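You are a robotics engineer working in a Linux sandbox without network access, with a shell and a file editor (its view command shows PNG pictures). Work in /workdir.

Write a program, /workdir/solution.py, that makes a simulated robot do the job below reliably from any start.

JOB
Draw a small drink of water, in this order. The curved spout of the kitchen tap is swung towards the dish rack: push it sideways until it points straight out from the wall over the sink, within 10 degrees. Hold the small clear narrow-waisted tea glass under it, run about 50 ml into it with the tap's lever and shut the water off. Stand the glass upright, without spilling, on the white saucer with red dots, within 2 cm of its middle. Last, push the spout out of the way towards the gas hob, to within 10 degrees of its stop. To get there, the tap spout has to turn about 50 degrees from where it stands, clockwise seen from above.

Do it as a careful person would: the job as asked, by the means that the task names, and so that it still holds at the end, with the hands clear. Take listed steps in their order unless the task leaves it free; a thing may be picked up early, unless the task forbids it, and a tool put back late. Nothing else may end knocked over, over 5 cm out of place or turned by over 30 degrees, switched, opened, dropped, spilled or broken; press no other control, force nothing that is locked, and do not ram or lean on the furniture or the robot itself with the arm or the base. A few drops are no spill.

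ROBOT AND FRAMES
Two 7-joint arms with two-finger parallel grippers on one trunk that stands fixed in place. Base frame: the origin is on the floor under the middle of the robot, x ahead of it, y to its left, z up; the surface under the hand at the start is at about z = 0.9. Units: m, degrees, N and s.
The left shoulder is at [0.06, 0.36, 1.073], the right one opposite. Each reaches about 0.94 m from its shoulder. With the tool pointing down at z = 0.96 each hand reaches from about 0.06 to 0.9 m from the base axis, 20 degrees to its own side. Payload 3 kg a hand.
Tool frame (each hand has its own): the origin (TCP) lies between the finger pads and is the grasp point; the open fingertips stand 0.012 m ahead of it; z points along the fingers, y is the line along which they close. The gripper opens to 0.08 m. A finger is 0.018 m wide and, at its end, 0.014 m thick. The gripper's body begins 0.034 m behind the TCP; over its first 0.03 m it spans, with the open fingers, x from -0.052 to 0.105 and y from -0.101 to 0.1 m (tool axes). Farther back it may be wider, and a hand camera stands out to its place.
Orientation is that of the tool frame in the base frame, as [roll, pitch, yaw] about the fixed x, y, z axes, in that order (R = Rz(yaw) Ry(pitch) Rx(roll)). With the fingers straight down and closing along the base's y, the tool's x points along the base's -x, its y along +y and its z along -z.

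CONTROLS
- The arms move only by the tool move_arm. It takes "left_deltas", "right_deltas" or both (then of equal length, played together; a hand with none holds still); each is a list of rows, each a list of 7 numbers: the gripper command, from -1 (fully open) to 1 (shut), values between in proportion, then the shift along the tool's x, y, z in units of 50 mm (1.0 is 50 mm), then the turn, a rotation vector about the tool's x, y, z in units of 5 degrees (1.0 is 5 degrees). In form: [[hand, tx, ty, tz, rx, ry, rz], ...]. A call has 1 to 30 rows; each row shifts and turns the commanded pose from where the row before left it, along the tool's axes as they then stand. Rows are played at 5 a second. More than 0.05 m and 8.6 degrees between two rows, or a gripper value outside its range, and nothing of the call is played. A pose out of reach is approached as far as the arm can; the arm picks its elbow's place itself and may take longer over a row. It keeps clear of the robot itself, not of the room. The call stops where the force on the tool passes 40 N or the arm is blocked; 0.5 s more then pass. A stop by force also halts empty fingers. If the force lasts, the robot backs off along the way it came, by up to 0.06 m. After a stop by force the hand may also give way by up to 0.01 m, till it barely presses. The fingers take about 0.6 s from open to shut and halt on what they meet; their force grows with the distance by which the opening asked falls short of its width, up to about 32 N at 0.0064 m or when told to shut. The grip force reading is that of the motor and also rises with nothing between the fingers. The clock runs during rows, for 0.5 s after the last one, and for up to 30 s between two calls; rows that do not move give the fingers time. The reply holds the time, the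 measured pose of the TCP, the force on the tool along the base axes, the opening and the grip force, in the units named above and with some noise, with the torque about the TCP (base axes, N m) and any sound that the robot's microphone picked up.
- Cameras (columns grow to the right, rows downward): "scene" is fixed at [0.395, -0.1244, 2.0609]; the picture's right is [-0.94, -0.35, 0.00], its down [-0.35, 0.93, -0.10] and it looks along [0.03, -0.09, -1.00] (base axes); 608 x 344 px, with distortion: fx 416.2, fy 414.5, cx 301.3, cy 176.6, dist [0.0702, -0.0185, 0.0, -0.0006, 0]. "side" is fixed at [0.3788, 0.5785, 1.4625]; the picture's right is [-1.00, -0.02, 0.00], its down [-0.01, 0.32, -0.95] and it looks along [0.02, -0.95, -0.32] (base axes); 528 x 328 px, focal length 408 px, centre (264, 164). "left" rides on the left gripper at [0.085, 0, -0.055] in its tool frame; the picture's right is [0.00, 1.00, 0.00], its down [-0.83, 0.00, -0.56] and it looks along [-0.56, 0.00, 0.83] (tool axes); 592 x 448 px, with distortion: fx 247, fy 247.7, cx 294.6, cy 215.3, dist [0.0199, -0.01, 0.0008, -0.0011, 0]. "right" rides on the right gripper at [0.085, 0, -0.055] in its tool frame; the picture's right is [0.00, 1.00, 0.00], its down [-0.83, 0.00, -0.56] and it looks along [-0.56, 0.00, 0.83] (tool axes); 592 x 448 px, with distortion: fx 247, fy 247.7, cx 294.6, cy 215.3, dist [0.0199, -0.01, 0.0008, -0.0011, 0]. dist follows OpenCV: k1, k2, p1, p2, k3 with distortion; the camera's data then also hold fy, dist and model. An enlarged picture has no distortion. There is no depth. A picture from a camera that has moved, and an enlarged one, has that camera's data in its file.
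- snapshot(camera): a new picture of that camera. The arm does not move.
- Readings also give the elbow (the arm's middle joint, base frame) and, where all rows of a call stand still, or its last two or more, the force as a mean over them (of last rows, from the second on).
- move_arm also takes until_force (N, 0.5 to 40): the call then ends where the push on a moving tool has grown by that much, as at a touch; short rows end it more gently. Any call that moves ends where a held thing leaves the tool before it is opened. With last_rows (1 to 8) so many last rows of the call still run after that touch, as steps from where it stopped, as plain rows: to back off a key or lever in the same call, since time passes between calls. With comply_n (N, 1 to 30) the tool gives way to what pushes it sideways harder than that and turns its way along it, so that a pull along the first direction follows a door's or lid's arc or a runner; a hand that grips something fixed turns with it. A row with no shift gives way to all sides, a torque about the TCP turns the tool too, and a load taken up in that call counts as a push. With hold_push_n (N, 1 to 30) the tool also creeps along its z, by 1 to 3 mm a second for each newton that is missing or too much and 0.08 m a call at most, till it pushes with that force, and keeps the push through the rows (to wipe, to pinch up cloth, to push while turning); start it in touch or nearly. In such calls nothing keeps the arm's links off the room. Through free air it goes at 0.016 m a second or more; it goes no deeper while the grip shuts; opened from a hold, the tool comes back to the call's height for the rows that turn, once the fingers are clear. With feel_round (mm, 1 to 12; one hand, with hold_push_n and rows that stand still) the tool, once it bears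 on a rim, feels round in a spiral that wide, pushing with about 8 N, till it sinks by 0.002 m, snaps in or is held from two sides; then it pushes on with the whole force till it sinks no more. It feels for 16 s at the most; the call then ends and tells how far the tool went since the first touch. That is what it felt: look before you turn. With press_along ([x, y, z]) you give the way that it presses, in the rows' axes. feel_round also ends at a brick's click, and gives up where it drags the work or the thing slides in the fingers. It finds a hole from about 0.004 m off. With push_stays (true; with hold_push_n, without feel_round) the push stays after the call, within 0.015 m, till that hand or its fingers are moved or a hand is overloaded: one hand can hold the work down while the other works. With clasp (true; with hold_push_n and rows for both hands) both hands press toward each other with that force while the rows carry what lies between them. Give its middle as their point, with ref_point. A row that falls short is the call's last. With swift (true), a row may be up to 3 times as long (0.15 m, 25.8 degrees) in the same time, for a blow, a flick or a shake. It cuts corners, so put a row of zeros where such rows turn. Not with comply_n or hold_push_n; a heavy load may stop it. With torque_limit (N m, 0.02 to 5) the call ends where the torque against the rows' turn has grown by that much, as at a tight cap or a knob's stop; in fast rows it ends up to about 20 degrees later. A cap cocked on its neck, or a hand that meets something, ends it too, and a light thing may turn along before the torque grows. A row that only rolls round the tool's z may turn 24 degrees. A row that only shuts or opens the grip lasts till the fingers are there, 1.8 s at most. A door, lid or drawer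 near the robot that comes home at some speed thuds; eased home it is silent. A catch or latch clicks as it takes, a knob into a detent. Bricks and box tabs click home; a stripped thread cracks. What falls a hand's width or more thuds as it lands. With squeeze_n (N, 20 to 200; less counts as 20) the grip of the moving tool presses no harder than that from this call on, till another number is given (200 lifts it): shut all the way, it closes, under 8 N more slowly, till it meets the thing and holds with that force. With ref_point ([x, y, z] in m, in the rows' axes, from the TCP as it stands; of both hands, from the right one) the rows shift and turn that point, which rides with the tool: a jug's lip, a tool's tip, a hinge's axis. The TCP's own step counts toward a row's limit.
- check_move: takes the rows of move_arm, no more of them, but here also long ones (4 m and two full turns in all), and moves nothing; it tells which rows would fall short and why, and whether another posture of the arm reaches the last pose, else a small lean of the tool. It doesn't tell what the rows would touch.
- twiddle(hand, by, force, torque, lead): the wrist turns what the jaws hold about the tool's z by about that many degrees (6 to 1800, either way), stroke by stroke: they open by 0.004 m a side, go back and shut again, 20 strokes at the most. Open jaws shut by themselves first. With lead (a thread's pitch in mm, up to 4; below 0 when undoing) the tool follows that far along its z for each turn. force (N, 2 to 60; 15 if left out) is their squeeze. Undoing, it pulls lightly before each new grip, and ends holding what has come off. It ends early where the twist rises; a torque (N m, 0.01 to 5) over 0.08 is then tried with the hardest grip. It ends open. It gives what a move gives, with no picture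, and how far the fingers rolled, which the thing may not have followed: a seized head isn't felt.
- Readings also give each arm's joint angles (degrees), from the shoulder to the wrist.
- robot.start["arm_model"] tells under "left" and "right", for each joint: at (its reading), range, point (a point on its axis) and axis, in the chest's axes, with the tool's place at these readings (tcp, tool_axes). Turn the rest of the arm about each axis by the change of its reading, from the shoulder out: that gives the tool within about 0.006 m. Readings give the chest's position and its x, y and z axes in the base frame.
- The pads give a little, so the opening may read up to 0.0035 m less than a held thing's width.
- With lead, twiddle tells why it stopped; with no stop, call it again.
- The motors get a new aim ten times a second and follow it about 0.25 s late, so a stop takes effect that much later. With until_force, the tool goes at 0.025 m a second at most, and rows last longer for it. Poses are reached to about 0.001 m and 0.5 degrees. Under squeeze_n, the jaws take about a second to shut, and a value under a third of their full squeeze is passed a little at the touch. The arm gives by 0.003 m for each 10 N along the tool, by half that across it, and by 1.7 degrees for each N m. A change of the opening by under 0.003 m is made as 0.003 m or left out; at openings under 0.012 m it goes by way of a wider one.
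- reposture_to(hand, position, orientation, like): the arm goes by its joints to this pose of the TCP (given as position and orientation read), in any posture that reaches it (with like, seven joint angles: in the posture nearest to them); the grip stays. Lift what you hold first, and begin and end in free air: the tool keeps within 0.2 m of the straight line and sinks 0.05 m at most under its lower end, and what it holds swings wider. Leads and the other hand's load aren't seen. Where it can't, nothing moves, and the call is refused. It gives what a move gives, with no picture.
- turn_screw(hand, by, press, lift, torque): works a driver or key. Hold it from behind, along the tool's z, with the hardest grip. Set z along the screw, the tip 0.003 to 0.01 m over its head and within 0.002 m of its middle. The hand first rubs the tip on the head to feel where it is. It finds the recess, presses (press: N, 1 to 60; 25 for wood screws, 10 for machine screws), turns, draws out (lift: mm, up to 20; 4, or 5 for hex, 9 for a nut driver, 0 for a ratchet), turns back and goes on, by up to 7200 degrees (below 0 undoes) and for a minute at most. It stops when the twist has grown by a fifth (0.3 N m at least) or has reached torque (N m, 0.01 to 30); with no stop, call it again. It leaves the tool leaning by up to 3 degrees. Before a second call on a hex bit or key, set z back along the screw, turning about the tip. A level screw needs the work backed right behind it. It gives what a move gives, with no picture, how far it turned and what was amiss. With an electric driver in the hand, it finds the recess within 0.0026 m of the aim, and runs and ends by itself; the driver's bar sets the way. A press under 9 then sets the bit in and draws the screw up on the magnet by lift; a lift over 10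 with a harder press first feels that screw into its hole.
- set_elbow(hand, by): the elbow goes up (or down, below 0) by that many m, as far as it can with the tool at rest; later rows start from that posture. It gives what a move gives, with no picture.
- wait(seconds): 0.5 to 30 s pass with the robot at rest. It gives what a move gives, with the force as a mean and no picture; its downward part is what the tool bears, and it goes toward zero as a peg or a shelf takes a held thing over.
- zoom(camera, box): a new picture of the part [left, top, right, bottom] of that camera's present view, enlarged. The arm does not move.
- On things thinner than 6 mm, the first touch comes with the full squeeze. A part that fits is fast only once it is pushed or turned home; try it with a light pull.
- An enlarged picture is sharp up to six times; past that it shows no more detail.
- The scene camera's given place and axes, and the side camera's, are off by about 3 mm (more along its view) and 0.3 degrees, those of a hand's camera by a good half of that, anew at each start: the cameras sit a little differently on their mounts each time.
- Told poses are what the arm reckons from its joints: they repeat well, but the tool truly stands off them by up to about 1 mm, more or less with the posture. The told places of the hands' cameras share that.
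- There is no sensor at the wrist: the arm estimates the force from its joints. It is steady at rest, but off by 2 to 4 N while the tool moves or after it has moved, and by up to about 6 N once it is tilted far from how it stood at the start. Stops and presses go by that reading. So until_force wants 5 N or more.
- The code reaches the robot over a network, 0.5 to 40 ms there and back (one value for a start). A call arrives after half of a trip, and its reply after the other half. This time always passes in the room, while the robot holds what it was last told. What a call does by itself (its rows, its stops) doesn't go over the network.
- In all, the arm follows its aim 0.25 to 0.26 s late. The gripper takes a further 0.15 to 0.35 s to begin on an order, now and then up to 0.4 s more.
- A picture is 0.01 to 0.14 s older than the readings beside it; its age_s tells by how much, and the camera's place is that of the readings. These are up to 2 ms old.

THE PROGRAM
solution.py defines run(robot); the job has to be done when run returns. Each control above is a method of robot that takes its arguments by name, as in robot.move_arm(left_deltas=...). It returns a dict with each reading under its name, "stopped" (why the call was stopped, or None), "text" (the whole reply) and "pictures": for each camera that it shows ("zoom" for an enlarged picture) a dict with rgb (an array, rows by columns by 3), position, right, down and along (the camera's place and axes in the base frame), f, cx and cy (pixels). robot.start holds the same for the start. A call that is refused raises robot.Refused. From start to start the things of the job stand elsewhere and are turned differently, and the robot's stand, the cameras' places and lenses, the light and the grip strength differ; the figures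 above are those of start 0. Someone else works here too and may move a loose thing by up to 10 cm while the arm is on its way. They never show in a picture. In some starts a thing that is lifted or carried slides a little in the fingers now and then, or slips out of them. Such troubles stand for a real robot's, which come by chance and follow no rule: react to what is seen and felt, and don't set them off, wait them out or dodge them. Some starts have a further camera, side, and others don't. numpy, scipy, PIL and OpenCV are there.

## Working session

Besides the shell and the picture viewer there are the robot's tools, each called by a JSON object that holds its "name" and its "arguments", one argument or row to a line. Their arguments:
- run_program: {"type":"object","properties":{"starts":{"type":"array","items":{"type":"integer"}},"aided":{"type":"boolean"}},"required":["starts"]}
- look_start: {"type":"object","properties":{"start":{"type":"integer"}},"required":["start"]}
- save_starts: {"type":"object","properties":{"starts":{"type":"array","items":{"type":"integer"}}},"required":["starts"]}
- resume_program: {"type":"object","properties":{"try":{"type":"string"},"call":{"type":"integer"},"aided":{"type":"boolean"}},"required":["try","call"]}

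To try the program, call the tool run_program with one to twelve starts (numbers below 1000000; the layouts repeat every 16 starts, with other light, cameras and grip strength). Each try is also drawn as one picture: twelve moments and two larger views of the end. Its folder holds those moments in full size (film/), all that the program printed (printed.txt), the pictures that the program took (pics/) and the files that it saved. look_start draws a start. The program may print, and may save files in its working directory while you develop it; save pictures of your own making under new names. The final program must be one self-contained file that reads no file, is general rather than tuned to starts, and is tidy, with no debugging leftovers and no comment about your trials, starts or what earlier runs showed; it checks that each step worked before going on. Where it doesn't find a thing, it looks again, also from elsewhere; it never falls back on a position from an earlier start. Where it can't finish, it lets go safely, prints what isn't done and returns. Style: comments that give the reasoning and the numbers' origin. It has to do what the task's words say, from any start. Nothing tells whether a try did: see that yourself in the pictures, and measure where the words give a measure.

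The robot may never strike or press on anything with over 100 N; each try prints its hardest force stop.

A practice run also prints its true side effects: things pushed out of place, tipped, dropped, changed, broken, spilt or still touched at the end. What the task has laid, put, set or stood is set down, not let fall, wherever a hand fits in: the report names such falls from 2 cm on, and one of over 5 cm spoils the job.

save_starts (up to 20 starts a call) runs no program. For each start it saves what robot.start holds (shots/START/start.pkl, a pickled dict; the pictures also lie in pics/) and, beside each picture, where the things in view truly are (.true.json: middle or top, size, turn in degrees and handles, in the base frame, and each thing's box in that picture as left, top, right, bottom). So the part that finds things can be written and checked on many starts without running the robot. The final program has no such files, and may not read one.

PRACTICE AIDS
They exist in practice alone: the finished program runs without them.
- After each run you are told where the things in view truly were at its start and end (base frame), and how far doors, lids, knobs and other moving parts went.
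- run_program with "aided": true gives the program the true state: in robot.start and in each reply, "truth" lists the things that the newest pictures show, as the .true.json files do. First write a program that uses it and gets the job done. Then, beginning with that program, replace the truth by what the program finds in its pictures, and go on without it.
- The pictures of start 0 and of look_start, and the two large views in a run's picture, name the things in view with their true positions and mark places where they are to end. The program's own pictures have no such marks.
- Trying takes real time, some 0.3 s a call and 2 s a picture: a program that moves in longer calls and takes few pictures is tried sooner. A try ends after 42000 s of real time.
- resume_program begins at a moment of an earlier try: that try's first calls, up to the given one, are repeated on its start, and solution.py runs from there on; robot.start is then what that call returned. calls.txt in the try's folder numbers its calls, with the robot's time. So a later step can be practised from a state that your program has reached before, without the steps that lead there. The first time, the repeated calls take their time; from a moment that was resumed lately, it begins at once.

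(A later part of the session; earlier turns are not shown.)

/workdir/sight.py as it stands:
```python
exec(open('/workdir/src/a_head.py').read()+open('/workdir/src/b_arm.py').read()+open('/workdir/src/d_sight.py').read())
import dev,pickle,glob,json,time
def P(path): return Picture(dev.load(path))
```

{"name": "run_program", "arguments": {
  "starts": [108,109,110,111,112,113,114,115]
}}

```text
start 108: the program ran to its end; ended at 188 s after 136 calls; force stops 0; side effects: none; picture: runs/032_start108/film.png
truly, at the start (base frame, m): tap spout middle [0.788, -0.173, 1.117], turned to 50.0 degrees (shut -35.0, open 50.0); tea glass middle [0.538, -0.584, 0.943], turned -141.0 degrees; tea saucer middle [0.492, -0.417, 0.908], turned -150.0 degrees; serving spoon middle [0.68, -0.521, 1.005], turned 119.0 degrees; serving spoon middle [0.724, -0.524, 1.009], turned 34.0 degrees; serving spoon middle [0.702, -0.556, 1.003], turned -82.0 degrees
truly, at the end (base frame, m): tap spout middle [0.769, -0.049, 1.117], turned to -32.5 degrees (shut -35.0, open 50.0); tea glass middle [0.498, -0.417, 0.948], turned -21.0 degrees; tea saucer middle [0.492, -0.417, 0.908], turned -150.0 degrees; blue dish cloth middle [0.474, 0.217, 0.916], its own corners [[0.387, 0.247, 0.901], [0.435, 0.147, 0.902], [0.554, 0.129, 0.901], [0.514, 0.329, 0.924]], 51% lying open; back left hob knob middle [0.62, 0.375, 0.97], turned to 0.0 degrees (shut 0.0, open 160.0); front right hob knob middle [0.705, 0.375, 0.97], turned to 0.0 degrees (shut 0.0, open 160.0); silk posy in foam middle [0.84, 0.16, 1.026], turned -90.0 degrees; lace pot middle [0.84, 0.158, 0.963], turned -90.0 degrees; back right hob knob middle [0.79, 0.375, 0.97], turned to 0.0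 degrees (shut 0.0, open 160.0); kitchen tap lever middle [0.794, -0.17, 0.967], turned to -0.0 degrees (shut 0.0, open 48.0); soap pump middle [0.85, -0.255, 1.06], slid to -0.0 (shut 0.0, open 0.014)
truly, parts that move: tap spout turns from -35 (shut) to 50 (open) degrees: 50 at the start, -32.5 to 50 on the way, -32.5 at the end; hob spark button slides from 0 (shut) to 3 (open) mm: -0 at the start, -0 to -0 on the way, -0 at the end; front left hob knob turns from 0 (shut) to 160 (open) degrees: 0 at the start, 0 to 0 on the way, 0 at the end; back left hob knob turns from 0 (shut) to 160 (open) degrees: 0 at the start, 0 to 0 on the way, 0 at the end; front right hob knob turns from 0 (shut) to 160 (open) degrees: 0 at the start, 0 to 0 on the way, 0 at the end; back right hob knob turns from 0 (shut) to 160 (open) degrees: 0 at the start, 0 to 0 on the way, 0 at the end; hob drawer slides from 0 (shut) to 379 (open) mm: 0 at the start, 0 to 0 on the way, 0 at the end; soap pump slides from 0 (shut) to 14 (open) mm: -0 at the start, -0 to -0 on the way, -0 at the end

start 109: the program ran to its end; ended at 198 s after 142 calls; force stops 0; side effects: none; picture: runs/032_start109/film.png
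truly, at the start (base frame, m): tap spout middle [0.738, -0.224, 1.117], turned to 50.0 degrees (shut -35.0, open 50.0); tea glass middle [0.478, -0.438, 0.943], turned 112.0 degrees; tea saucer middle [0.409, -0.67, 0.908], turned 21.0 degrees; serving spoon middle [0.63, -0.571, 1.005], turned 119.0 degrees
truly, at the end (base frame, m): tap spout middle [0.716, -0.103, 1.117], turned to -29.4 degrees (shut -35.0, open 50.0); tea glass middle [0.405, -0.672, 0.948], turned 168.0 degrees; tea saucer middle [0.409, -0.67, 0.908], turned 21.0 degrees; blue dish cloth middle [0.424, 0.167, 0.916], its own corners [[0.337, 0.197, 0.901], [0.385, 0.097, 0.902], [0.504, 0.079, 0.901], [0.464, 0.279, 0.924]], 51% lying open; silk posy in foam middle [0.79, 0.11, 1.026], turned -90.0 degrees; lace pot middle [0.79, 0.108, 0.963], turned -90.0 degrees; back right hob knob middle [0.74, 0.325, 0.97], turned to 0.0 degrees (shut 0.0, open 160.0); kitchen tap lever middle [0.744, -0.221, 0.967], turned to -0.0 degrees (shut 0.0, open 48.0); soap pump middle [0.8, -0.305, 1.06], slid to -0.0 (shut 0.0, open 0.014)
truly, parts that move: tap spout turns from -35 (shut) to 50 (open) degrees: 50 at the start, -29.4 to 50 on the way, -29.4 at the end; hob spark button slides from 0 (shut) to 3 (open) mm: -0 at the start, -0 to -0 on the way, -0 at the end; front left hob knob turns from 0 (shut) to 160 (open) degrees: 0 at the start, 0 to 0 on the way, 0 at the end; back left hob knob turns from 0 (shut) to 160 (open) degrees: 0 at the start, 0 to 0 on the way, 0 at the end; front right hob knob turns from 0 (shut) to 160 (open) degrees: 0 at the start, 0 to 0 on the way, 0 at the end; back right hob knob turns from 0 (shut) to 160 (open) degrees: 0 at the start, 0 to 0 on the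 way, 0 at the end; hob drawer slides from 0 (shut) to 379 (open) mm: 0 at the start, 0 to 0 on the way, 0 at the end; soap pump slides from 0 (shut) to 14 (open) mm: -0 at the start, -0 to -0 on the way, -0 at the end

start 110: the program ran to its end; ended at 193 s after 139 calls; force stops 0; side effects: none; picture: runs/032_start110/film.png
truly, at the start (base frame, m): tap spout middle [0.788, -0.174, 1.117], turned to 50.0 degrees (shut -35.0, open 50.0); tea glass middle [0.426, -0.524, 0.943], turned -36.0 degrees; tea saucer middle [0.41, -0.278, 0.908], turned -141.0 degrees; glass wall cupboard door middle [0.628, -0.321, 1.754], turned to 0.0 degrees (shut 0.0, open 92.0); serving spoon middle [0.68, -0.521, 1.005], turned 119.0 degrees
truly, at the end (base frame, m): tap spout middle [0.768, -0.05, 1.117], turned to -31.3 degrees (shut -35.0, open 50.0); tea glass middle [0.414, -0.273, 0.948], turned 114.0 degrees; tea saucer middle [0.41, -0.278, 0.908], turned -141.0 degrees; blue dish cloth middle [0.474, 0.217, 0.916], its own corners [[0.387, 0.247, 0.901], [0.435, 0.147, 0.902], [0.554, 0.129, 0.901], [0.514, 0.329, 0.924]], 51% lying open; front right hob knob middle [0.705, 0.375, 0.97], turned to 0.0 degrees (shut 0.0, open 160.0); silk posy in foam middle [0.84, 0.16, 1.026], turned -90.0 degrees; lace pot middle [0.84, 0.158, 0.963], turned -90.0 degrees; back right hob knob middle [0.79, 0.375, 0.97], turned to 0.0 degrees (shut 0.0, open 160.0); kitchen tap lever middle [0.794, -0.171, 0.967], turned to -0.0 degrees (shut 0.0, open 48.0); soap pump middle [0.85, -0.255, 1.06], slid to -0.0 (shut 0.0, open 0.014)
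truly, parts that move: tap spout turns from -35 (shut) to 50 (open) degrees: 50 at the start, -31.3 to 50 on the way, -31.3 at the end; glass wall cupboard door turns from 0 (shut) to 92 (open) degrees: 0 at the start, 0 to 0 on the way, 0 at the end; hob spark button slides from 0 (shut) to 3 (open) mm: -0 at the start, -0 to -0 on the way, -0 at the end; front left hob knob turns from 0 (shut) to 160 (open) degrees: 0 at the start, 0 to 0 on the way, 0 at the end; back left hob knob turns from 0 (shut) to 160 (open) degrees: 0 at the start, 0 to 0 on the way, 0 at the end; front right hob knob turns from 0 (shut) to 160 (open) degrees: 0 at the start, 0 to 0 on the way, 0 at the end; back right hob knob turns from 0 (shut) to 160 (open) degrees: 0 at the start, 0 to 0 on the way, 0 at the end; hob drawer slides from 0 (shut) to 379 (open) mm: 0 at the start, 0 to 0 on the way, 0 at the end

start 111: the program ran to its end; ended at 184 s after 135 calls; force stops 0; side effects: none; picture: runs/032_start111/film.png
truly, at the start (base frame, m): tap spout middle [0.638, -0.224, 1.117], turned to 50.0 degrees (shut -35.0, open 50.0); tea glass middle [0.201, -0.568, 0.943], turned 64.0 degrees; tea saucer middle [0.386, -0.415, 0.908], turned 126.0 degrees; glass wall cupboard door middle [0.478, -0.371, 1.754], turned to 0.0 degrees (shut 0.0, open 92.0); serving spoon middle [0.53, -0.571, 1.005], turned 119.0 degrees
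truly, at the end (base frame, m): tap spout middle [0.617, -0.102, 1.117], turned to -30.2 degrees (shut -35.0, open 50.0); tea glass middle [0.39, -0.416, 0.948], turned 93.0 degrees; tea saucer middle [0.386, -0.415, 0.908], turned 126.0 degrees; blue dish cloth middle [0.324, 0.167, 0.916], its own corners [[0.237, 0.197, 0.901], [0.285, 0.097, 0.902], [0.404, 0.079, 0.901], [0.364, 0.279, 0.924]], 51% lying open; kitchen tap lever middle [0.644, -0.221, 0.967], turned to -0.0 degrees (shut 0.0, open 48.0); silk posy in foam middle [0.69, 0.11, 1.026], turned -90.0 degrees; lace pot middle [0.69, 0.108, 0.963], turned -90.0 degrees; back right hob knob middle [0.64, 0.325, 0.97], turned to 0.0 degrees (shut 0.0, open 160.0); soap pump middle [0.7, -0.305, 1.06], slid to -0.0 (shut 0.0, open 0.014); washing-up liquid dispenser middle [0.715, -0.305, 0.968], turned -90.0 degrees
truly, parts that move: tap spout turns from -35 (shut) to 50 (open) degrees: 50 at the start, -30.2 to 50 on the way, -30.2 at the end; glass wall cupboard door turns from 0 (shut) to 92 (open) degrees: 0 at the start, 0 to 0 on the way, 0 at the end; hob spark button slides from 0 (shut) to 3 (open) mm: -0 at the start, -0 to -0 on the way, -0 at the end; front left hob knob turns from 0 (shut) to 160 (open) degrees: 0 at the start, 0 to 0 on the way, 0 at the end; back left hob knob turns from 0 (shut) to 160 (open) degrees: 0 at the start, 0 to 0 on the way, 0 at the end; front right hob knob turns from 0 (shut) to 160 (open) degrees: 0 at the start, 0 to 0 on the way, 0 at the end; back right hob knob turns from 0 (shut) to 160 (open) degrees: 0 at the start, 0 to 0 on the way, 0 at the end; kitchen tap lever turns from 0 (shut) to 48 (open) degrees: -0 at the start, -0 to 4.8 on the way,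 -0 at the end

start 112: the program ran to its end; ended at 202 s after 156 calls; force stops 0; side effects: none; picture: runs/032_start112/film.png
truly, at the start (base frame, m): tap spout middle [0.638, -0.174, 1.117], turned to 50.0 degrees (shut -35.0, open 50.0); tea glass middle [0.407, -0.568, 0.943], turned 173.0 degrees; tea saucer middle [0.288, -0.326, 0.908], turned -161.0 degrees; glass wall cupboard door middle [0.478, -0.321, 1.754], turned to 0.0 degrees (shut 0.0, open 92.0); corner wall cupboard door middle [0.478, -0.612, 1.754], turned to 0.0 degrees (shut 0.0, open 92.0); serving spoon middle [0.53, -0.521, 1.005], turned 119.0 degrees
truly, at the end (base frame, m): tap spout middle [0.618, -0.05, 1.117], turned to -31.7 degrees (shut -35.0, open 50.0); tea glass middle [0.29, -0.326, 0.948], turned -165.0 degrees; tea saucer middle [0.288, -0.326, 0.908], turned -161.0 degrees; blue dish cloth middle [0.324, 0.217, 0.916], its own corners [[0.237, 0.247, 0.901], [0.285, 0.147, 0.902], [0.404, 0.129, 0.901], [0.364, 0.329, 0.924]], 51% lying open; front left hob knob middle [0.385, 0.375, 0.97], turned to 0.0 degrees (shut 0.0, open 160.0); hob spark button middle [0.305, 0.375, 0.964], slid to -0.0 (shut 0.0, open 0.003); front right hob knob middle [0.555, 0.375, 0.97], turned to 0.0 degrees (shut 0.0, open 160.0); kitchen tap lever middle [0.644, -0.171, 0.967], turned to -0.0 degrees (shut 0.0, open 48.0); silk posy in foam middle [0.69, 0.16, 1.026], turned -90.0 degrees; lace pot middle [0.69, 0.158, 0.963], turned -90.0 degrees; back right hob knob middle [0.64, 0.375, 0.97], turned to 0.0 degrees (shut 0.0, open 160.0); steel soup pot lid middle [0.405, 0.555, 1.089], turned -90.0 degrees; soap pump middle [0.7, -0.255, 1.06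], slid to -0.0 (shut 0.0, open 0.014); washing-up liquid dispenser middle [0.715, -0.255, 0.968], turned -90.0 degrees
truly, parts that move: tap spout turns from -35 (shut) to 50 (open) degrees: 50 at the start, -31.7 to 50 on the way, -31.7 at the end; glass wall cupboard door turns from 0 (shut) to 92 (open) degrees: 0 at the start, 0 to 0 on the way, 0 at the end; corner wall cupboard door turns from 0 (shut) to 92 (open) degrees: 0 at the start, 0 to 0 on the way, 0 at the end; front left hob knob turns from 0 (shut) to 160 (open) degrees: 0 at the start, 0 to 0 on the way, 0 at the end; hob spark button slides from 0 (shut) to 3 (open) mm: -0 at the start, -0 to -0 on the way, -0 at the end; back left hob knob turns from 0 (shut) to 160 (open) degrees: 0 at the start, 0 to 0 on the way, 0 at the end; front right hob knob turns from 0 (shut) to 160 (open) degrees: 0 at the start, 0 to 0 on the way, 0 at the end; back right hob knob turns from 0 (shut) to 160 (open) degrees: 0 at the start, 0 to 0 on the way, 0 at the end

start 113: the program ran to its end; ended at 189 s after 142 calls; force stops 0; side effects: none; picture: runs/032_start113/film.png
truly, at the start (base frame, m): tap spout middle [0.638, -0.223, 1.117], turned to 50.0 degrees (shut -35.0, open 50.0); tea glass middle [0.172, -0.565, 0.943], turned 72.0 degrees; tea saucer middle [0.334, -0.628, 0.908], turned -53.0 degrees; serving spoon middle [0.53, -0.571, 1.005], turned 119.0 degrees; serving spoon middle [0.574, -0.574, 1.009], turned 34.0 degrees; serving spoon middle [0.552, -0.606, 1.003], turned -82.0 degrees; glass wall cupboard door middle [0.478, -0.371, 1.754], turned to 0.0 degrees (shut 0.0, open 92.0); corner wall cupboard door middle [0.478, -0.662, 1.754], turned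 to 0.0 degrees (shut 0.0, open 92.0)
truly, at the end (base frame, m): tap spout middle [0.616, -0.103, 1.117], turned to -29.2 degrees (shut -35.0, open 50.0); tea glass middle [0.332, -0.628, 0.948], turned -18.0 degrees; tea saucer middle [0.334, -0.628, 0.908], turned -53.0 degrees; blue dish cloth middle [0.324, 0.167, 0.916], its own corners [[0.237, 0.197, 0.901], [0.285, 0.097, 0.902], [0.404, 0.079, 0.901], [0.364, 0.279, 0.924]], 51% lying open; kitchen tap lever middle [0.644, -0.22, 0.967], turned to -0.0 degrees (shut 0.0, open 48.0); silk posy in foam middle [0.69, 0.11, 1.026], turned -90.0 degrees; lace pot middle [0.69, 0.108, 0.963], turned -90.0 degrees; back right hob knob middle [0.64, 0.325, 0.97], turned to 0.0 degrees (shut 0.0, open 160.0); soap pump middle [0.7, -0.305, 1.06], slid to -0.0 (shut 0.0, open 0.014); washing-up liquid dispenser middle [0.715, -0.305, 0.968], turned -90.0 degrees
truly, parts that move: tap spout turns from -35 (shut) to 50 (open) degrees: 50 at the start, -29.2 to 50 on the way, -29.2 at the end; glass wall cupboard door turns from 0 (shut) to 92 (open) degrees: 0 at the start, 0 to 0 on the way, 0 at the end; corner wall cupboard door turns from 0 (shut) to 92 (open) degrees: 0 at the start, 0 to 0 on the way, 0 at the end; hob spark button slides from 0 (shut) to 3 (open) mm: -0 at the start, -0 to -0 on the way, -0 at the end; front left hob knob turns from 0 (shut) to 160 (open) degrees: 0 at the start, 0 to 0 on the way, 0 at the end; back left hob knob turns from 0 (shut) to 160 (open) degrees: 0 at the start, 0 to 0 on the way, 0 at the end; front right hob knob turns from 0 (shut) to 160 (open) degrees: 0 at the start, 0 to 0 on the way, 0 at the end; back right hob knob turns from 0 (shut) to 160 (open) degrees: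 0 at the start, 0 to 0 on the way, 0 at the end

start 114: the program ran to its end; ended at 196 s after 144 calls; force stops 0; side effects: none; picture: runs/032_start114/film.png
truly, at the start (base frame, m): tap spout middle [0.638, -0.174, 1.117], turned to 50.0 degrees (shut -35.0, open 50.0); tea glass middle [0.343, -0.512, 0.943], turned -81.0 degrees; tea saucer middle [0.353, -0.354, 0.908], turned -112.0 degrees; serving spoon middle [0.53, -0.521, 1.005], turned 119.0 degrees; soap pump middle [0.7, -0.255, 1.06], slid to -0.0 (shut 0.0, open 0.014); serving spoon middle [0.573, -0.524, 1.009], turned 34.0 degrees; glass wall cupboard door middle [0.478, -0.321, 1.754], turned to 0.0 degrees (shut 0.0, open 92.0); jar of pepper paste middle [0.58, -0.4, 0.95], turned -94.0 degrees; serving spoon middle [0.551, -0.556, 1.003], turned -82.0 degrees
truly, at the end (base frame, m): tap spout middle [0.617, -0.051, 1.117], turned to -30.6 degrees (shut -35.0, open 50.0); tea glass middle [0.356, -0.354, 0.948], turned -47.0 degrees; tea saucer middle [0.353, -0.354, 0.908], turned -112.0 degrees; blue dish cloth middle [0.324, 0.217, 0.916], its own corners [[0.237, 0.247, 0.901], [0.285, 0.147, 0.902], [0.404, 0.129, 0.901], [0.364, 0.329, 0.924]], 51% lying open; front left hob knob middle [0.385, 0.375, 0.97], turned to 0.0 degrees (shut 0.0, open 160.0); hob spark button middle [0.305, 0.375, 0.964], slid to -0.0 (shut 0.0, open 0.003); kitchen tap lever middle [0.644, -0.171, 0.967], turned to -0.0 degrees (shut 0.0, open 48.0); silk posy in foam middle [0.69, 0.16, 1.026], turned -90.0 degrees; lace pot middle [0.69, 0.158, 0.963], turned -90.0 degrees; back right hob knob middle [0.64, 0.375, 0.97], turned to 0.0 degrees (shut 0.0, open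 160.0); soap pump middle [0.7, -0.255, 1.06], slid to -0.0 (shut 0.0, open 0.014); steel soup pot lid middle [0.405, 0.555, 1.089], turned -90.0 degrees; steel soup pot middle [0.405, 0.555, 1.027], turned -90.0 degrees; washing-up liquid dispenser middle [0.715, -0.255, 0.968], turned -90.0 degrees; hob drawer middle [0.426, 0.379, 0.764], slid to 0.0 (shut 0.0, open 0.379)
truly, parts that move: tap spout turns from -35 (shut) to 50 (open) degrees: 50 at the start, -30.6 to 50 on the way, -30.6 at the end; soap pump slides from 0 (shut) to 14 (open) mm: -0 at the start, -0 to -0 on the way, -0 at the end; glass wall cupboard door turns from 0 (shut) to 92 (open) degrees: 0 at the start, 0 to 0 on the way, 0 at the end; front left hob knob turns from 0 (shut) to 160 (open) degrees: 0 at the start, 0 to 0 on the way, 0 at the end; hob spark button slides from 0 (shut) to 3 (open) mm: -0 at the start, -0 to -0 on the way, -0 at the end; back left hob knob turns from 0 (shut) to 160 (open) degrees: 0 at the start, 0 to 0 on the way, 0 at the end; front right hob knob turns from 0 (shut) to 160 (open) degrees: 0 at the start, 0 to 0 on the way, 0 at the end; back right hob knob turns from 0 (shut) to 160 (open) degrees: 0 at the start, 0 to 0 on the way, 0 at the end

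start 115: the program ran to its end; ended at 188 s after 139 calls; force stops 0; side effects: none; picture: runs/032_start115/film.png
truly, at the start (base frame, m): tap spout middle [0.738, -0.223, 1.117], turned to 50.0 degrees (shut -35.0, open 50.0); tea glass middle [0.402, -0.417, 0.943], turned 165.0 degrees; tea saucer middle [0.463, -0.586, 0.908], turned 158.0 degrees; serving spoon middle [0.63, -0.571, 1.005], turned 119.0 degrees; glass wall cupboard door middle [0.578, -0.371, 1.754], turned to 0.0 degrees (shut 0.0, open 92.0)
truly, at the end (base frame, m): tap spout middle [0.716, -0.103, 1.117], turned to -29.5 degrees (shut -35.0, open 50.0); tea glass middle [0.463, -0.586, 0.948], turned 134.0 degrees; tea saucer middle [0.463, -0.586, 0.908], turned 158.0 degrees; blue dish cloth middle [0.424, 0.167, 0.916], its own corners [[0.337, 0.197, 0.901], [0.385, 0.097, 0.902], [0.504, 0.079, 0.901], [0.464, 0.279, 0.924]], 51% lying open; back left hob knob middle [0.57, 0.325, 0.97], turned to 0.0 degrees (shut 0.0, open 160.0); front right hob knob middle [0.655, 0.325, 0.97], turned to 0.0 degrees (shut 0.0, open 160.0); silk posy in foam middle [0.79, 0.11, 1.026], turned -90.0 degrees; lace pot middle [0.79, 0.108, 0.963], turned -90.0 degrees; back right hob knob middle [0.74, 0.325, 0.97], turned to 0.0 degrees (shut 0.0, open 160.0); kitchen tap lever middle [0.744, -0.22, 0.967], turned to -0.0 degrees (shut 0.0, open 48.0); soap pump middle [0.8, -0.305, 1.06], slid to -0.0 (shut 0.0, open 0.014)
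truly, parts that move: tap spout turns from -35 (shut) to 50 (open) degrees: 50 at the start, -29.5 to 50 on the way, -29.5 at the end; glass wall cupboard door turns from 0 (shut) to 92 (open) degrees: 0 at the start, 0 to 0 on the way, 0 at the end; front left hob knob turns from 0 (shut) to 160 (open) degrees: 0 at the start, 0 to 0 on the way, 0 at the end; hob spark button slides from 0 (shut) to 3 (open) mm: -0 at the start, -0 to -0 on the way, -0 at the end; back left hob knob turns from 0 (shut) to 160 (open) degrees: 0 at the start, 0 to 0 on the way, 0 at the end; front right hob knob turns from 0 (shut) to 160 (open) degrees: 0 at the start, 0 to 0 on the way, 0 at the end; back right hob knob turns from 0 (shut) to 160 (open) degrees: 0 at the start, 0 to 0 on the way, 0 at the end; soap pump slides from 0 (shut) to 14 (open) mm: -0 at the start, -0 to -0 on the way, -0 at the end
```

```bash
cd /workdir && cat runs/032*/printed.txt; python3 t65.py 'runs/032*'
```

```text
032_start108 ml by change 48 by edge 50 spout -0.8 
032_start109 ml by change 49 by edge 49 spout 1.4 
032_start110 ml by change 49 by edge 47 spout 0.2 
032_start111 ml by change 48 by edge 50 spout -0.1 
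032_start112 ml by change 61 by edge 50 spout 0.0 
032_start113 ml by change 32 by edge 50 spout -0.4 
032_start114 ml by change 48 by edge 46 spout -1.2 
032_start115 ml by change 50 by edge 49 spout 0.8 
```

View /workdir/v/m.png

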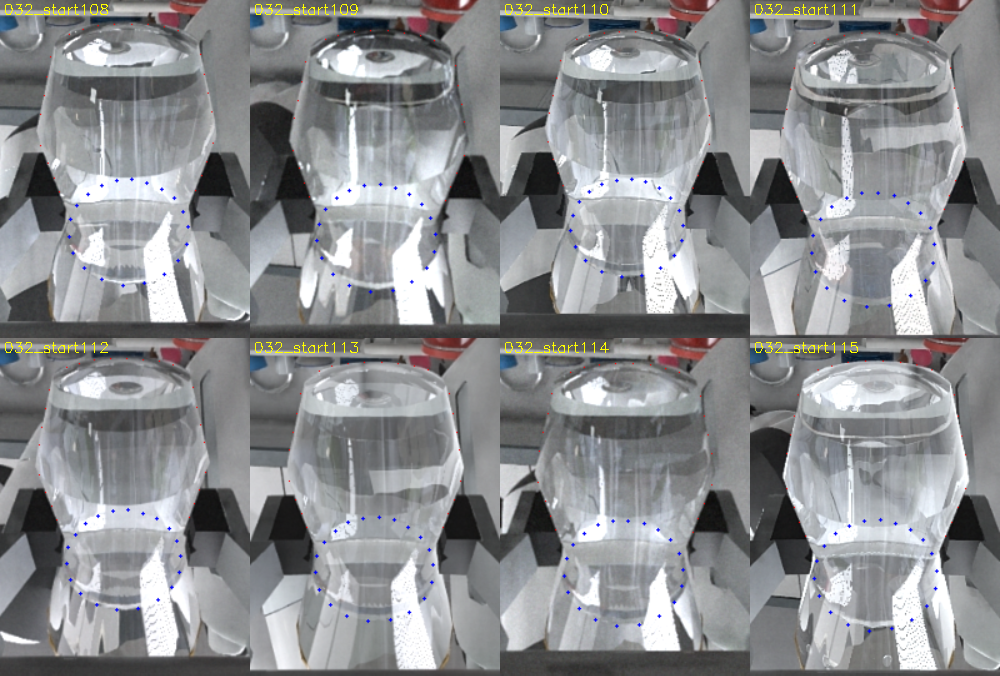

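View /workdir/runs/032_start112/film.png

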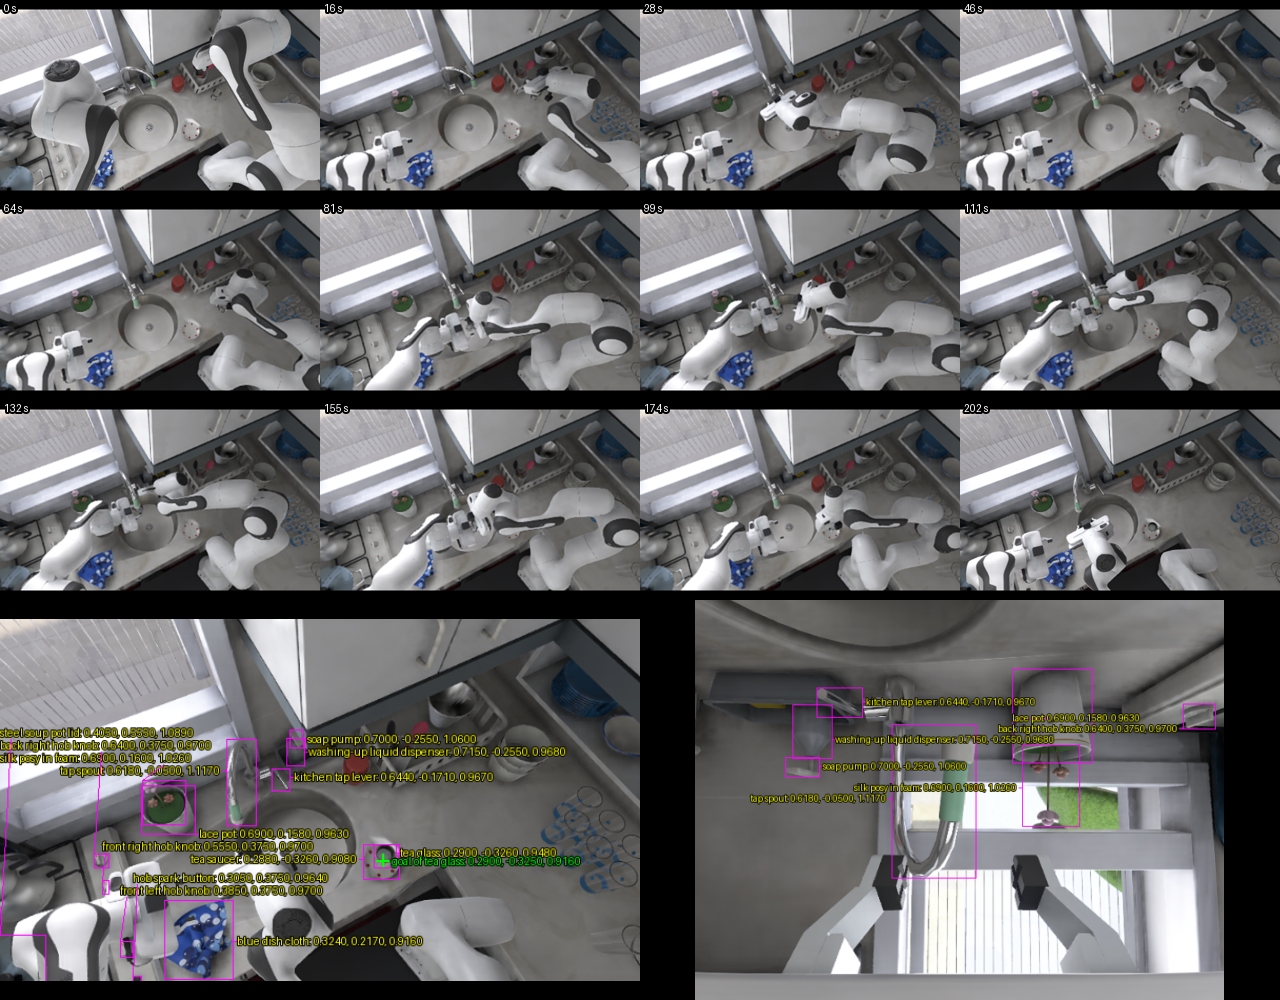

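{"name": "run_program", "arguments": {
  "starts": [116,117,118,119,120,121,122,123]
}}

```text
start 116: the program ran to its end; ended at 50 s after 32 calls; force stops 0; side effects: none; picture: runs/033_start116/film.png
truly, at the start (base frame, m): tap spout middle [0.638, -0.223, 1.117], turned to 50.0 degrees (shut -35.0, open 50.0); tea glass middle [0.335, -0.478, 0.943], turned -122.0 degrees; tea saucer middle [0.321, -0.604, 0.908], turned 171.0 degrees; serving spoon middle [0.53, -0.571, 1.005], turned 119.0 degrees; serving spoon middle [0.574, -0.574, 1.009], turned 34.0 degrees; serving spoon middle [0.552, -0.606, 1.003], turned -82.0 degrees; glass wall cupboard door middle [0.478, -0.371, 1.754], turned to 0.0 degrees (shut 0.0, open 92.0)
truly, at the end (base frame, m): tap spout middle [0.604, -0.151, 1.117], turned to 0.7 degrees (shut -35.0, open 50.0); tea glass middle [0.316, -0.476, 0.944], turned -118.0 degrees; tea saucer middle [0.321, -0.604, 0.908], turned 171.0 degrees; serving spoon middle [0.53, -0.571, 1.005], turned 119.0 degrees; blue dish cloth middle [0.324, 0.167, 0.916], its own corners [[0.237, 0.197, 0.901], [0.285, 0.097, 0.902], [0.404, 0.079, 0.901], [0.364, 0.279, 0.924]], 51% lying open; cutlery cup middle [0.55, -0.585, 0.967], turned -90.0 degrees; jar of pepper paste middle [0.58, -0.45, 0.95], turned -94.0 degrees; serving spoon middle [0.552, -0.606, 1.003], turned -82.0 degrees; serving spoon middle [0.574, -0.574, 1.009], turned 34.0 degrees; front left hob knob middle [0.385, 0.325, 0.97], turned to 0.0 degrees (shut 0.0, open 160.0); back left hob knob middle [0.47, 0.325, 0.97], turned to 0.0 degrees (shut 0.0, open 160.0); hob spark button middle [0.305, 0.325, 0.964], slid to -0.0 (shut 0.0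, open 0.003); front right hob knob middle [0.555, 0.325, 0.97], turned to 0.0 degrees (shut 0.0, open 160.0); silk posy in foam middle [0.69, 0.11, 1.026], turned -90.0 degrees; lace pot middle [0.69, 0.108, 0.963], turned -90.0 degrees; back right hob knob middle [0.64, 0.325, 0.97], turned to 0.0 degrees (shut 0.0, open 160.0)
truly, parts that move: tap spout turns from -35 (shut) to 50 (open) degrees: 50 at the start, 0.7 to 50 on the way, 0.7 at the end; glass wall cupboard door turns from 0 (shut) to 92 (open) degrees: 0 at the start, 0 to 0 on the way, 0 at the end; front left hob knob turns from 0 (shut) to 160 (open) degrees: 0 at the start, 0 to 0 on the way, 0 at the end; hob spark button slides from 0 (shut) to 3 (open) mm: -0 at the start, -0 to -0 on the way, -0 at the end; back left hob knob turns from 0 (shut) to 160 (open) degrees: 0 at the start, 0 to 0 on the way, 0 at the end; front right hob knob turns from 0 (shut) to 160 (open) degrees: 0 at the start, 0 to 0 on the way, 0 at the end; back right hob knob turns from 0 (shut) to 160 (open) degrees: 0 at the start, 0 to 0 on the way, 0 at the end; soap pump slides from 0 (shut) to 14 (open) mm: -0 at the start, -0 to -0 on the way, -0 at the end
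Not done: fill the glass and stand it on the saucer; push the spout towards the hob. Reason: the right arm fell short (stopped in row 7 (right hand): the held thing left the tool; the commanded pose is now the measured one).
The glass is still in the hand, as it would fall if let go: the glass slipped out of the fingers.

start 117: the program ran to its end; ended at 190 s after 145 calls; force stops 0; side effects: none; picture: runs/033_start117/film.png
truly, at the start (base frame, m): tap spout middle [0.688, -0.173, 1.117], turned to 50.0 degrees (shut -35.0, open 50.0); tea glass middle [0.413, -0.634, 0.943], turned 53.0 degrees; tea saucer middle [0.303, -0.569, 0.908], turned -92.0 degrees; serving spoon middle [0.58, -0.521, 1.005], turned 119.0 degrees; serving spoon middle [0.624, -0.524, 1.009], turned 34.0 degrees; glass wall cupboard door middle [0.528, -0.321, 1.754], turned to 0.0 degrees (shut 0.0, open 92.0); serving spoon middle [0.602, -0.556, 1.003], turned -82.0 degrees
truly, at the end (base frame, m): tap spout middle [0.668, -0.05, 1.117], turned to -31.4 degrees (shut -35.0, open 50.0); tea glass middle [0.301, -0.568, 0.948], turned 173.0 degrees; tea saucer middle [0.303, -0.569, 0.908], turned -92.0 degrees; blue dish cloth middle [0.374, 0.217, 0.916], its own corners [[0.287, 0.247, 0.901], [0.335, 0.147, 0.902], [0.454, 0.129, 0.901], [0.414, 0.329, 0.924]], 51% lying open; kitchen tap lever middle [0.694, -0.17, 0.967], turned to -0.0 degrees (shut 0.0, open 48.0); silk posy in foam middle [0.74, 0.16, 1.026], turned -90.0 degrees; lace pot middle [0.74, 0.158, 0.963], turned -90.0 degrees; soap pump middle [0.75, -0.255, 1.06], slid to -0.0 (shut 0.0, open 0.014)
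truly, parts that move: tap spout turns from -35 (shut) to 50 (open) degrees: 50 at the start, -31.4 to 50 on the way, -31.4 at the end; glass wall cupboard door turns from 0 (shut) to 92 (open) degrees: 0 at the start, 0 to 0 on the way, 0 at the end; front left hob knob turns from 0 (shut) to 160 (open) degrees: 0 at the start, 0 to 0 on the way, 0 at the end; hob spark button slides from 0 (shut) to 3 (open) mm: -0 at the start, -0 to -0 on the way, -0 at the end; back left hob knob turns from 0 (shut) to 160 (open) degrees: 0 at the start, 0 to 0 on the way, 0 at the end; front right hob knob turns from 0 (shut) to 160 (open) degrees: 0 at the start, 0 to 0 on the way, 0 at the end; back right hob knob turns from 0 (shut) to 160 (open) degrees: 0 at the start, 0 to 0 on the way, 0 at the end; soap pump slides from 0 (shut) to 14 (open) mm: -0 at the start, -0 to -0 on the way, -0 at the end

start 118: the program ran to its end; ended at 193 s after 144 calls; force stops 0; side effects: none; picture: runs/033_start118/film.png
truly, at the start (base frame, m): tap spout middle [0.688, -0.174, 1.117], turned to 50.0 degrees (shut -35.0, open 50.0); tea glass middle [0.291, -0.608, 0.943], turned 163.0 degrees; tea saucer middle [0.469, -0.362, 0.908], turned -15.0 degrees; glass wall cupboard door middle [0.528, -0.321, 1.754], turned to 0.0 degrees (shut 0.0, open 92.0); serving spoon middle [0.58, -0.521, 1.005], turned 119.0 degrees; corner wall cupboard door middle [0.528, -0.612, 1.754], turned to 0.0 degrees (shut 0.0, open 92.0); serving spoon middle [0.623, -0.524, 1.009], turned 34.0 degrees
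truly, at the end (base frame, m): tap spout middle [0.668, -0.05, 1.117], turned to -31.5 degrees (shut -35.0, open 50.0); tea glass middle [0.465, -0.36, 0.948], turned 131.0 degrees; tea saucer middle [0.469, -0.362, 0.908], turned -15.0 degrees; blue dish cloth middle [0.374, 0.217, 0.916], its own corners [[0.287, 0.247, 0.901], [0.335, 0.147, 0.902], [0.454, 0.129, 0.901], [0.414, 0.329, 0.924]], 51% lying open; back left hob knob middle [0.52, 0.375, 0.97], turned to 0.0 degrees (shut 0.0, open 160.0); front right hob knob middle [0.605, 0.375, 0.97], turned to 0.0 degrees (shut 0.0, open 160.0); kitchen tap lever middle [0.694, -0.171, 0.967], turned to -0.0 degrees (shut 0.0, open 48.0); silk posy in foam middle [0.74, 0.16, 1.026], turned -90.0 degrees; lace pot middle [0.74, 0.158, 0.963], turned -90.0 degrees; back right hob knob middle [0.69, 0.375, 0.97], turned to 0.0 degrees (shut 0.0, open 160.0); soap pump middle [0.75, -0.255, 1.06], slid to -0.0 (shut 0.0, open 0.014)
truly, parts that move: tap spout turns from -35 (shut) to 50 (open) degrees: 50 at the start, -31.5 to 50 on the way, -31.5 at the end; glass wall cupboard door turns from 0 (shut) to 92 (open) degrees: 0 at the start, 0 to 0 on the way, 0 at the end; corner wall cupboard door turns from 0 (shut) to 92 (open) degrees: 0 at the start, 0 to 0 on the way, 0 at the end; hob spark button slides from 0 (shut) to 3 (open) mm: -0 at the start, -0 to -0 on the way, -0 at the end; front left hob knob turns from 0 (shut) to 160 (open) degrees: 0 at the start, 0 to 0 on the way, 0 at the end; back left hob knob turns from 0 (shut) to 160 (open) degrees: 0 at the start, 0 to 0 on the way, 0 at the end; front right hob knob turns from 0 (shut) to 160 (open) degrees: 0 at the start, 0 to 0 on the way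, 0 at the end; back right hob knob turns from 0 (shut) to 160 (open) degrees: 0 at the start, 0 to 0 on the way, 0 at the end

start 119: the program ran to its end; ended at 181 s after 128 calls; force stops 0; side effects: none; picture: runs/033_start119/film.png
truly, at the start (base frame, m): tap spout middle [0.688, -0.224, 1.117], turned to 50.0 degrees (shut -35.0, open 50.0); tea glass middle [0.32, -0.552, 0.943], turned -65.0 degrees; tea saucer middle [0.356, -0.366, 0.908], turned -2.0 degrees; serving spoon middle [0.58, -0.571, 1.005], turned 119.0 degrees; glass wall cupboard door middle [0.528, -0.371, 1.754], turned to 0.0 degrees (shut 0.0, open 92.0)
truly, at the end (base frame, m): tap spout middle [0.666, -0.104, 1.117], turned to -28.8 degrees (shut -35.0, open 50.0); tea glass middle [0.357, -0.367, 0.948], turned -5.0 degrees; tea saucer middle [0.356, -0.366, 0.908], turned -2.0 degrees; blue dish cloth middle [0.374, 0.167, 0.916], its own corners [[0.287, 0.197, 0.901], [0.335, 0.097, 0.902], [0.454, 0.079, 0.901], [0.414, 0.279, 0.924]], 51% lying open; front left hob knob middle [0.435, 0.325, 0.97], turned to 0.0 degrees (shut 0.0, open 160.0); back left hob knob middle [0.52, 0.325, 0.97], turned to 0.0 degrees (shut 0.0, open 160.0); silk posy in foam middle [0.74, 0.11, 1.026], turned -90.0 degrees; lace pot middle [0.74, 0.108, 0.963], turned -90.0 degrees; back right hob knob middle [0.69, 0.325, 0.97], turned to 0.0 degrees (shut 0.0, open 160.0); kitchen tap lever middle [0.694, -0.221, 0.967], turned to -0.0 degrees (shut 0.0, open 48.0); steel soup pot lid middle [0.455, 0.505, 1.089], turned -90.0 degrees; steel soup pot middle [0.455, 0.505, 1.027], turned -90.0 degrees; soap pump middle [0.75, -0.305, 1.06], slid to -0.0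 (shut 0.0, open 0.014); hob drawer middle [0.476, 0.329, 0.764], slid to 0.0 (shut 0.0, open 0.379)
truly, parts that move: tap spout turns from -35 (shut) to 50 (open) degrees: 50 at the start, -28.8 to 50 on the way, -28.8 at the end; glass wall cupboard door turns from 0 (shut) to 92 (open) degrees: 0 at the start, 0 to 0 on the way, 0 at the end; hob spark button slides from 0 (shut) to 3 (open) mm: -0 at the start, -0 to -0 on the way, -0 at the end; front left hob knob turns from 0 (shut) to 160 (open) degrees: 0 at the start, 0 to 0 on the way, 0 at the end; back left hob knob turns from 0 (shut) to 160 (open) degrees: 0 at the start, 0 to 0 on the way, 0 at the end; front right hob knob turns from 0 (shut) to 160 (open) degrees: 0 at the start, 0 to 0 on the way, 0 at the end; back right hob knob turns from 0 (shut) to 160 (open) degrees: 0 at the start, 0 to 0 on the way, 0 at the end; hob drawer slides from 0 (shut) to 379 (open) mm: 0 at the start, 0 to 0 on the way, 0 at the end

start 120: the program ran to its end; ended at 189 s after 154 calls; force stops 0; side effects: none; picture: runs/033_start120/film.png
truly, at the start (base frame, m): tap spout middle [0.688, -0.274, 1.117], turned to 50.0 degrees (shut -35.0, open 50.0); tea glass middle [0.329, -0.559, 0.943], turned -7.0 degrees; tea saucer middle [0.37, -0.414, 0.908], turned 91.0 degrees; glass wall cupboard door middle [0.528, -0.421, 1.754], turned to 0.0 degrees (shut 0.0, open 92.0); blue dish cloth middle [0.374, 0.117, 0.916], its own corners [[0.287, 0.147, 0.901], [0.335, 0.047, 0.902], [0.454, 0.029, 0.901], [0.414, 0.229, 0.924]], 51% lying open
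truly, at the end (base frame, m): tap spout middle [0.667, -0.152, 1.117], turned to -29.9 degrees (shut -35.0, open 50.0); tea glass middle [0.373, -0.416, 0.948], turned 53.0 degrees; tea saucer middle [0.37, -0.414, 0.908], turned 91.0 degrees; blue dish cloth middle [0.374, 0.117, 0.916], its own corners [[0.287, 0.147, 0.901], [0.335, 0.047, 0.902], [0.454, 0.029, 0.901], [0.414, 0.229, 0.924]], 51% lying open; back left hob knob middle [0.52, 0.275, 0.97], turned to 0.0 degrees (shut 0.0, open 160.0); front right hob knob middle [0.605, 0.275, 0.97], turned to 0.0 degrees (shut 0.0, open 160.0); silk posy in foam middle [0.74, 0.06, 1.026], turned -90.0 degrees; lace pot middle [0.74, 0.058, 0.963], turned -90.0 degrees; back right hob knob middle [0.69, 0.275, 0.97], turned to 0.0 degrees (shut 0.0, open 160.0); kitchen tap lever middle [0.694, -0.271, 0.967], turned to -0.0 degrees (shut 0.0, open 48.0); steel soup pot lid middle [0.455, 0.455, 1.089], turned -90.0 degrees; steel soup pot middle [0.455, 0.455, 1.027], turned -90.0 degrees; soap pump middle [0.75, -0.355, 1.06], slid to -0.0 (shut 0.0, open 0.014)
truly, parts that move: tap spout turns from -35 (shut) to 50 (open) degrees: 50 at the start, -29.9 to 50 on the way, -29.9 at the end; glass wall cupboard door turns from 0 (shut) to 92 (open) degrees: 0 at the start, 0 to 0 on the way, 0 at the end; front left hob knob turns from 0 (shut) to 160 (open) degrees: 0 at the start, 0 to 0 on the way, 0 at the end; hob spark button slides from 0 (shut) to 3 (open) mm: -0 at the start, -0 to -0 on the way, -0 at the end; back left hob knob turns from 0 (shut) to 160 (open) degrees: 0 at the start, 0 to 0 on the way, 0 at the end; front right hob knob turns from 0 (shut) to 160 (open) degrees: 0 at the start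, 0 to 0 on the way, 0 at the end; kitchen tap lever turns from 0 (shut) to 48 (open) degrees: -0 at the start, -0 to 3.5 on the way, -0 at the end; back right hob knob turns from 0 (shut) to 160 (open) degrees: 0 at the start, 0 to 0 on the way, 0 at the end

start 121: the program ran to its end; ended at 198 s after 146 calls; force stops 0; side effects: none; picture: runs/033_start121/film.png
truly, at the start (base frame, m): tap spout middle [0.638, -0.274, 1.117], turned to 50.0 degrees (shut -35.0, open 50.0); tea glass middle [0.475, -0.467, 0.943], turned 73.0 degrees; tea saucer middle [0.332, -0.635, 0.908], turned 101.0 degrees; glass wall cupboard door middle [0.478, -0.421, 1.754], turned to 0.0 degrees (shut 0.0, open 92.0); corner wall cupboard door middle [0.478, -0.712, 1.754], turned to 0.0 degrees (shut 0.0, open 92.0); serving spoon middle [0.53, -0.621, 1.005], turned 119.0 degrees
truly, at the end (base frame, m): tap spout middle [0.618, -0.151, 1.117], turned to -31.0 degrees (shut -35.0, open 50.0); tea glass middle [0.333, -0.636, 0.948], turned 163.0 degrees; tea saucer middle [0.332, -0.635, 0.908], turned 101.0 degrees; blue dish cloth middle [0.324, 0.117, 0.916], its own corners [[0.237, 0.147, 0.901], [0.285, 0.047, 0.902], [0.404, 0.029, 0.901], [0.364, 0.229, 0.924]], 51% lying open; front right hob knob middle [0.555, 0.275, 0.97], turned to 0.0 degrees (shut 0.0, open 160.0); silk posy in foam middle [0.69, 0.06, 1.026], turned -90.0 degrees; lace pot middle [0.69, 0.058, 0.963], turned -90.0 degrees; back right hob knob middle [0.64, 0.275, 0.97], turned to 0.0 degrees (shut 0.0, open 160.0); kitchen tap lever middle [0.644, -0.271, 0.967], turned to -0.0 degrees (shut 0.0, open 48.0); steel soup pot lid middle [0.405, 0.455,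 1.089], turned -90.0 degrees; steel soup pot middle [0.405, 0.455, 1.027], turned -90.0 degrees; soap pump middle [0.7, -0.355, 1.06], slid to -0.0 (shut 0.0, open 0.014); hob drawer middle [0.426, 0.279, 0.764], slid to 0.0 (shut 0.0, open 0.379)
truly, parts that move: tap spout turns from -35 (shut) to 50 (open) degrees: 50 at the start, -31 to 50 on the way, -31 at the end; glass wall cupboard door turns from 0 (shut) to 92 (open) degrees: 0 at the start, 0 to 0 on the way, 0 at the end; corner wall cupboard door turns from 0 (shut) to 92 (open) degrees: 0 at the start, 0 to 0 on the way, 0 at the end; hob spark button slides from 0 (shut) to 3 (open) mm: -0 at the start, -0 to -0 on the way, -0 at the end; front left hob knob turns from 0 (shut) to 160 (open) degrees: 0 at the start, 0 to 0 on the way, 0 at the end; back left hob knob turns from 0 (shut) to 160 (open) degrees: 0 at the start, 0 to 0 on the way, 0 at the end; front right hob knob turns from 0 (shut) to 160 (open) degrees: 0 at the start, 0 to 0 on the way, 0 at the end; back right hob knob turns from 0 (shut) to 160 (open) degrees: 0 at the start, 0 to 0 on the way, 0 at the end

start 122: the program ran to its end; ended at 187 s after 143 calls; force stops 0; side effects: none; picture: runs/033_start122/film.png
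truly, at the start (base frame, m): tap spout middle [0.688, -0.223, 1.117], turned to 50.0 degrees (shut -35.0, open 50.0); tea glass middle [0.365, -0.659, 0.943], turned -133.0 degrees; tea saucer middle [0.49, -0.473, 0.908], turned -90.0 degrees; glass wall cupboard door middle [0.528, -0.371, 1.754], turned to 0.0 degrees (shut 0.0, open 92.0); serving spoon middle [0.58, -0.571, 1.005], turned 119.0 degrees; serving spoon middle [0.624, -0.574, 1.009], turned 34.0 degrees
truly, at the end (base frame, m): tap spout middle [0.667, -0.102, 1.117], turned to -30.3 degrees (shut -35.0, open 50.0); tea glass middle [0.487, -0.47, 0.948], turned -164.0 degrees; tea saucer middle [0.49, -0.473, 0.908], turned -90.0 degrees; blue dish cloth middle [0.374, 0.167, 0.916], its own corners [[0.287, 0.197, 0.901], [0.335, 0.097, 0.902], [0.454, 0.079, 0.901], [0.414, 0.279, 0.924]], 51% lying open; silk posy in foam middle [0.74, 0.11, 1.026], turned -90.0 degrees; lace pot middle [0.74, 0.108, 0.963], turned -90.0 degrees; back right hob knob middle [0.69, 0.325, 0.97], turned to 0.0 degrees (shut 0.0, open 160.0); kitchen tap lever middle [0.694, -0.22, 0.967], turned to -0.0 degrees (shut 0.0, open 48.0); soap pump middle [0.75, -0.305, 1.06], slid to -0.0 (shut 0.0, open 0.014)
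truly, parts that move: tap spout turns from -35 (shut) to 50 (open) degrees: 50 at the start, -30.3 to 50 on the way, -30.3 at the end; glass wall cupboard door turns from 0 (shut) to 92 (open) degrees: 0 at the start, 0 to 0 on the way, 0 at the end; hob spark button slides from 0 (shut) to 3 (open) mm: -0 at the start, -0 to -0 on the way, -0 at the end; front left hob knob turns from 0 (shut) to 160 (open) degrees: 0 at the start, 0 to 0 on the way, 0 at the end; back left hob knob turns from 0 (shut) to 160 (open) degrees: 0 at the start, 0 to 0 on the way, 0 at the end; front right hob knob turns from 0 (shut) to 160 (open) degrees: 0 at the start, 0 to 0 on the way, 0 at the end; back right hob knob turns from 0 (shut) to 160 (open) degrees: 0 at the start, 0 to 0 on the way, 0 at the end; hob drawer slides from 0 (shut) to 379 (open) mm: 0 at the start, 0 to 0 on the way, 0 at the end

start 123: the program ran to its end; ended at 195 s after 134 calls; force stops 0; side effects: none; picture: runs/033_start123/film.png
truly, at the start (base frame, m): tap spout middle [0.638, -0.224, 1.117], turned to 50.0 degrees (shut -35.0, open 50.0); tea glass middle [0.29, -0.704, 0.943], turned 71.0 degrees; tea saucer middle [0.376, -0.46, 0.908], turned -67.0 degrees; serving spoon middle [0.53, -0.571, 1.005], turned 119.0 degrees; serving spoon middle [0.573, -0.574, 1.009], turned 34.0 degrees; serving spoon middle [0.551, -0.606, 1.003], turned -82.0 degrees; cutlery cup middle [0.55, -0.585, 0.967], turned -90.0 degrees; corner wall cupboard door middle [0.478, -0.662, 1.754], turned to 0.0 degrees (shut 0.0, open 92.0); glass wall cupboard door middle [0.478, -0.371, 1.754], turned to 0.0 degrees (shut 0.0, open 92.0)
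truly, at the end (base frame, m): tap spout middle [0.618, -0.1, 1.117], turned to -31.2 degrees (shut -35.0, open 50.0); tea glass middle [0.376, -0.459, 0.948], turned 131.0 degrees; tea saucer middle [0.376, -0.46, 0.908], turned -67.0 degrees; blue dish cloth middle [0.324, 0.167, 0.916], its own corners [[0.237, 0.197, 0.901], [0.285, 0.097, 0.902], [0.404, 0.079, 0.901], [0.364, 0.279, 0.924]], 51% lying open; kitchen tap lever middle [0.644, -0.221, 0.967], turned to -0.0 degrees (shut 0.0, open 48.0); silk posy in foam middle [0.69, 0.11, 1.026], turned -90.0 degrees; lace pot middle [0.69, 0.108, 0.963], turned -90.0 degrees; back right hob knob middle [0.64, 0.325, 0.97], turned to 0.0 degrees (shut 0.0, open 160.0); soap pump middle [0.7, -0.305, 1.06], slid to -0.0 (shut 0.0, open 0.014); washing-up liquid dispenser middle [0.715, -0.305, 0.968], turned -90.0 degrees
truly, parts that move: tap spout turns from -35 (shut) to 50 (open) degrees: 50 at the start, -31.2 to 50 on the way, -31.2 at the end; corner wall cupboard door turns from 0 (shut) to 92 (open) degrees: 0 at the start, 0 to 0 on the way, 0 at the end; glass wall cupboard door turns from 0 (shut) to 92 (open) degrees: 0 at the start, 0 to 0 on the way, 0 at the end; hob spark button slides from 0 (shut) to 3 (open) mm: -0 at the start, -0 to -0 on the way, -0 at the end; front left hob knob turns from 0 (shut) to 160 (open) degrees: 0 at the start, 0 to 0 on the way, 0 at the end; back left hob knob turns from 0 (shut) to 160 (open) degrees: 0 at the start, 0 to 0 on the way, 0 at the end; front right hob knob turns from 0 (shut) to 160 (open) degrees: 0 at the start, 0 to 0 on the way, 0 at the end; back right hob knob turns from 0 (shut) to 160 (open) degrees: 0 at the start, 0 to 0 on the way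, 0 at the end
```

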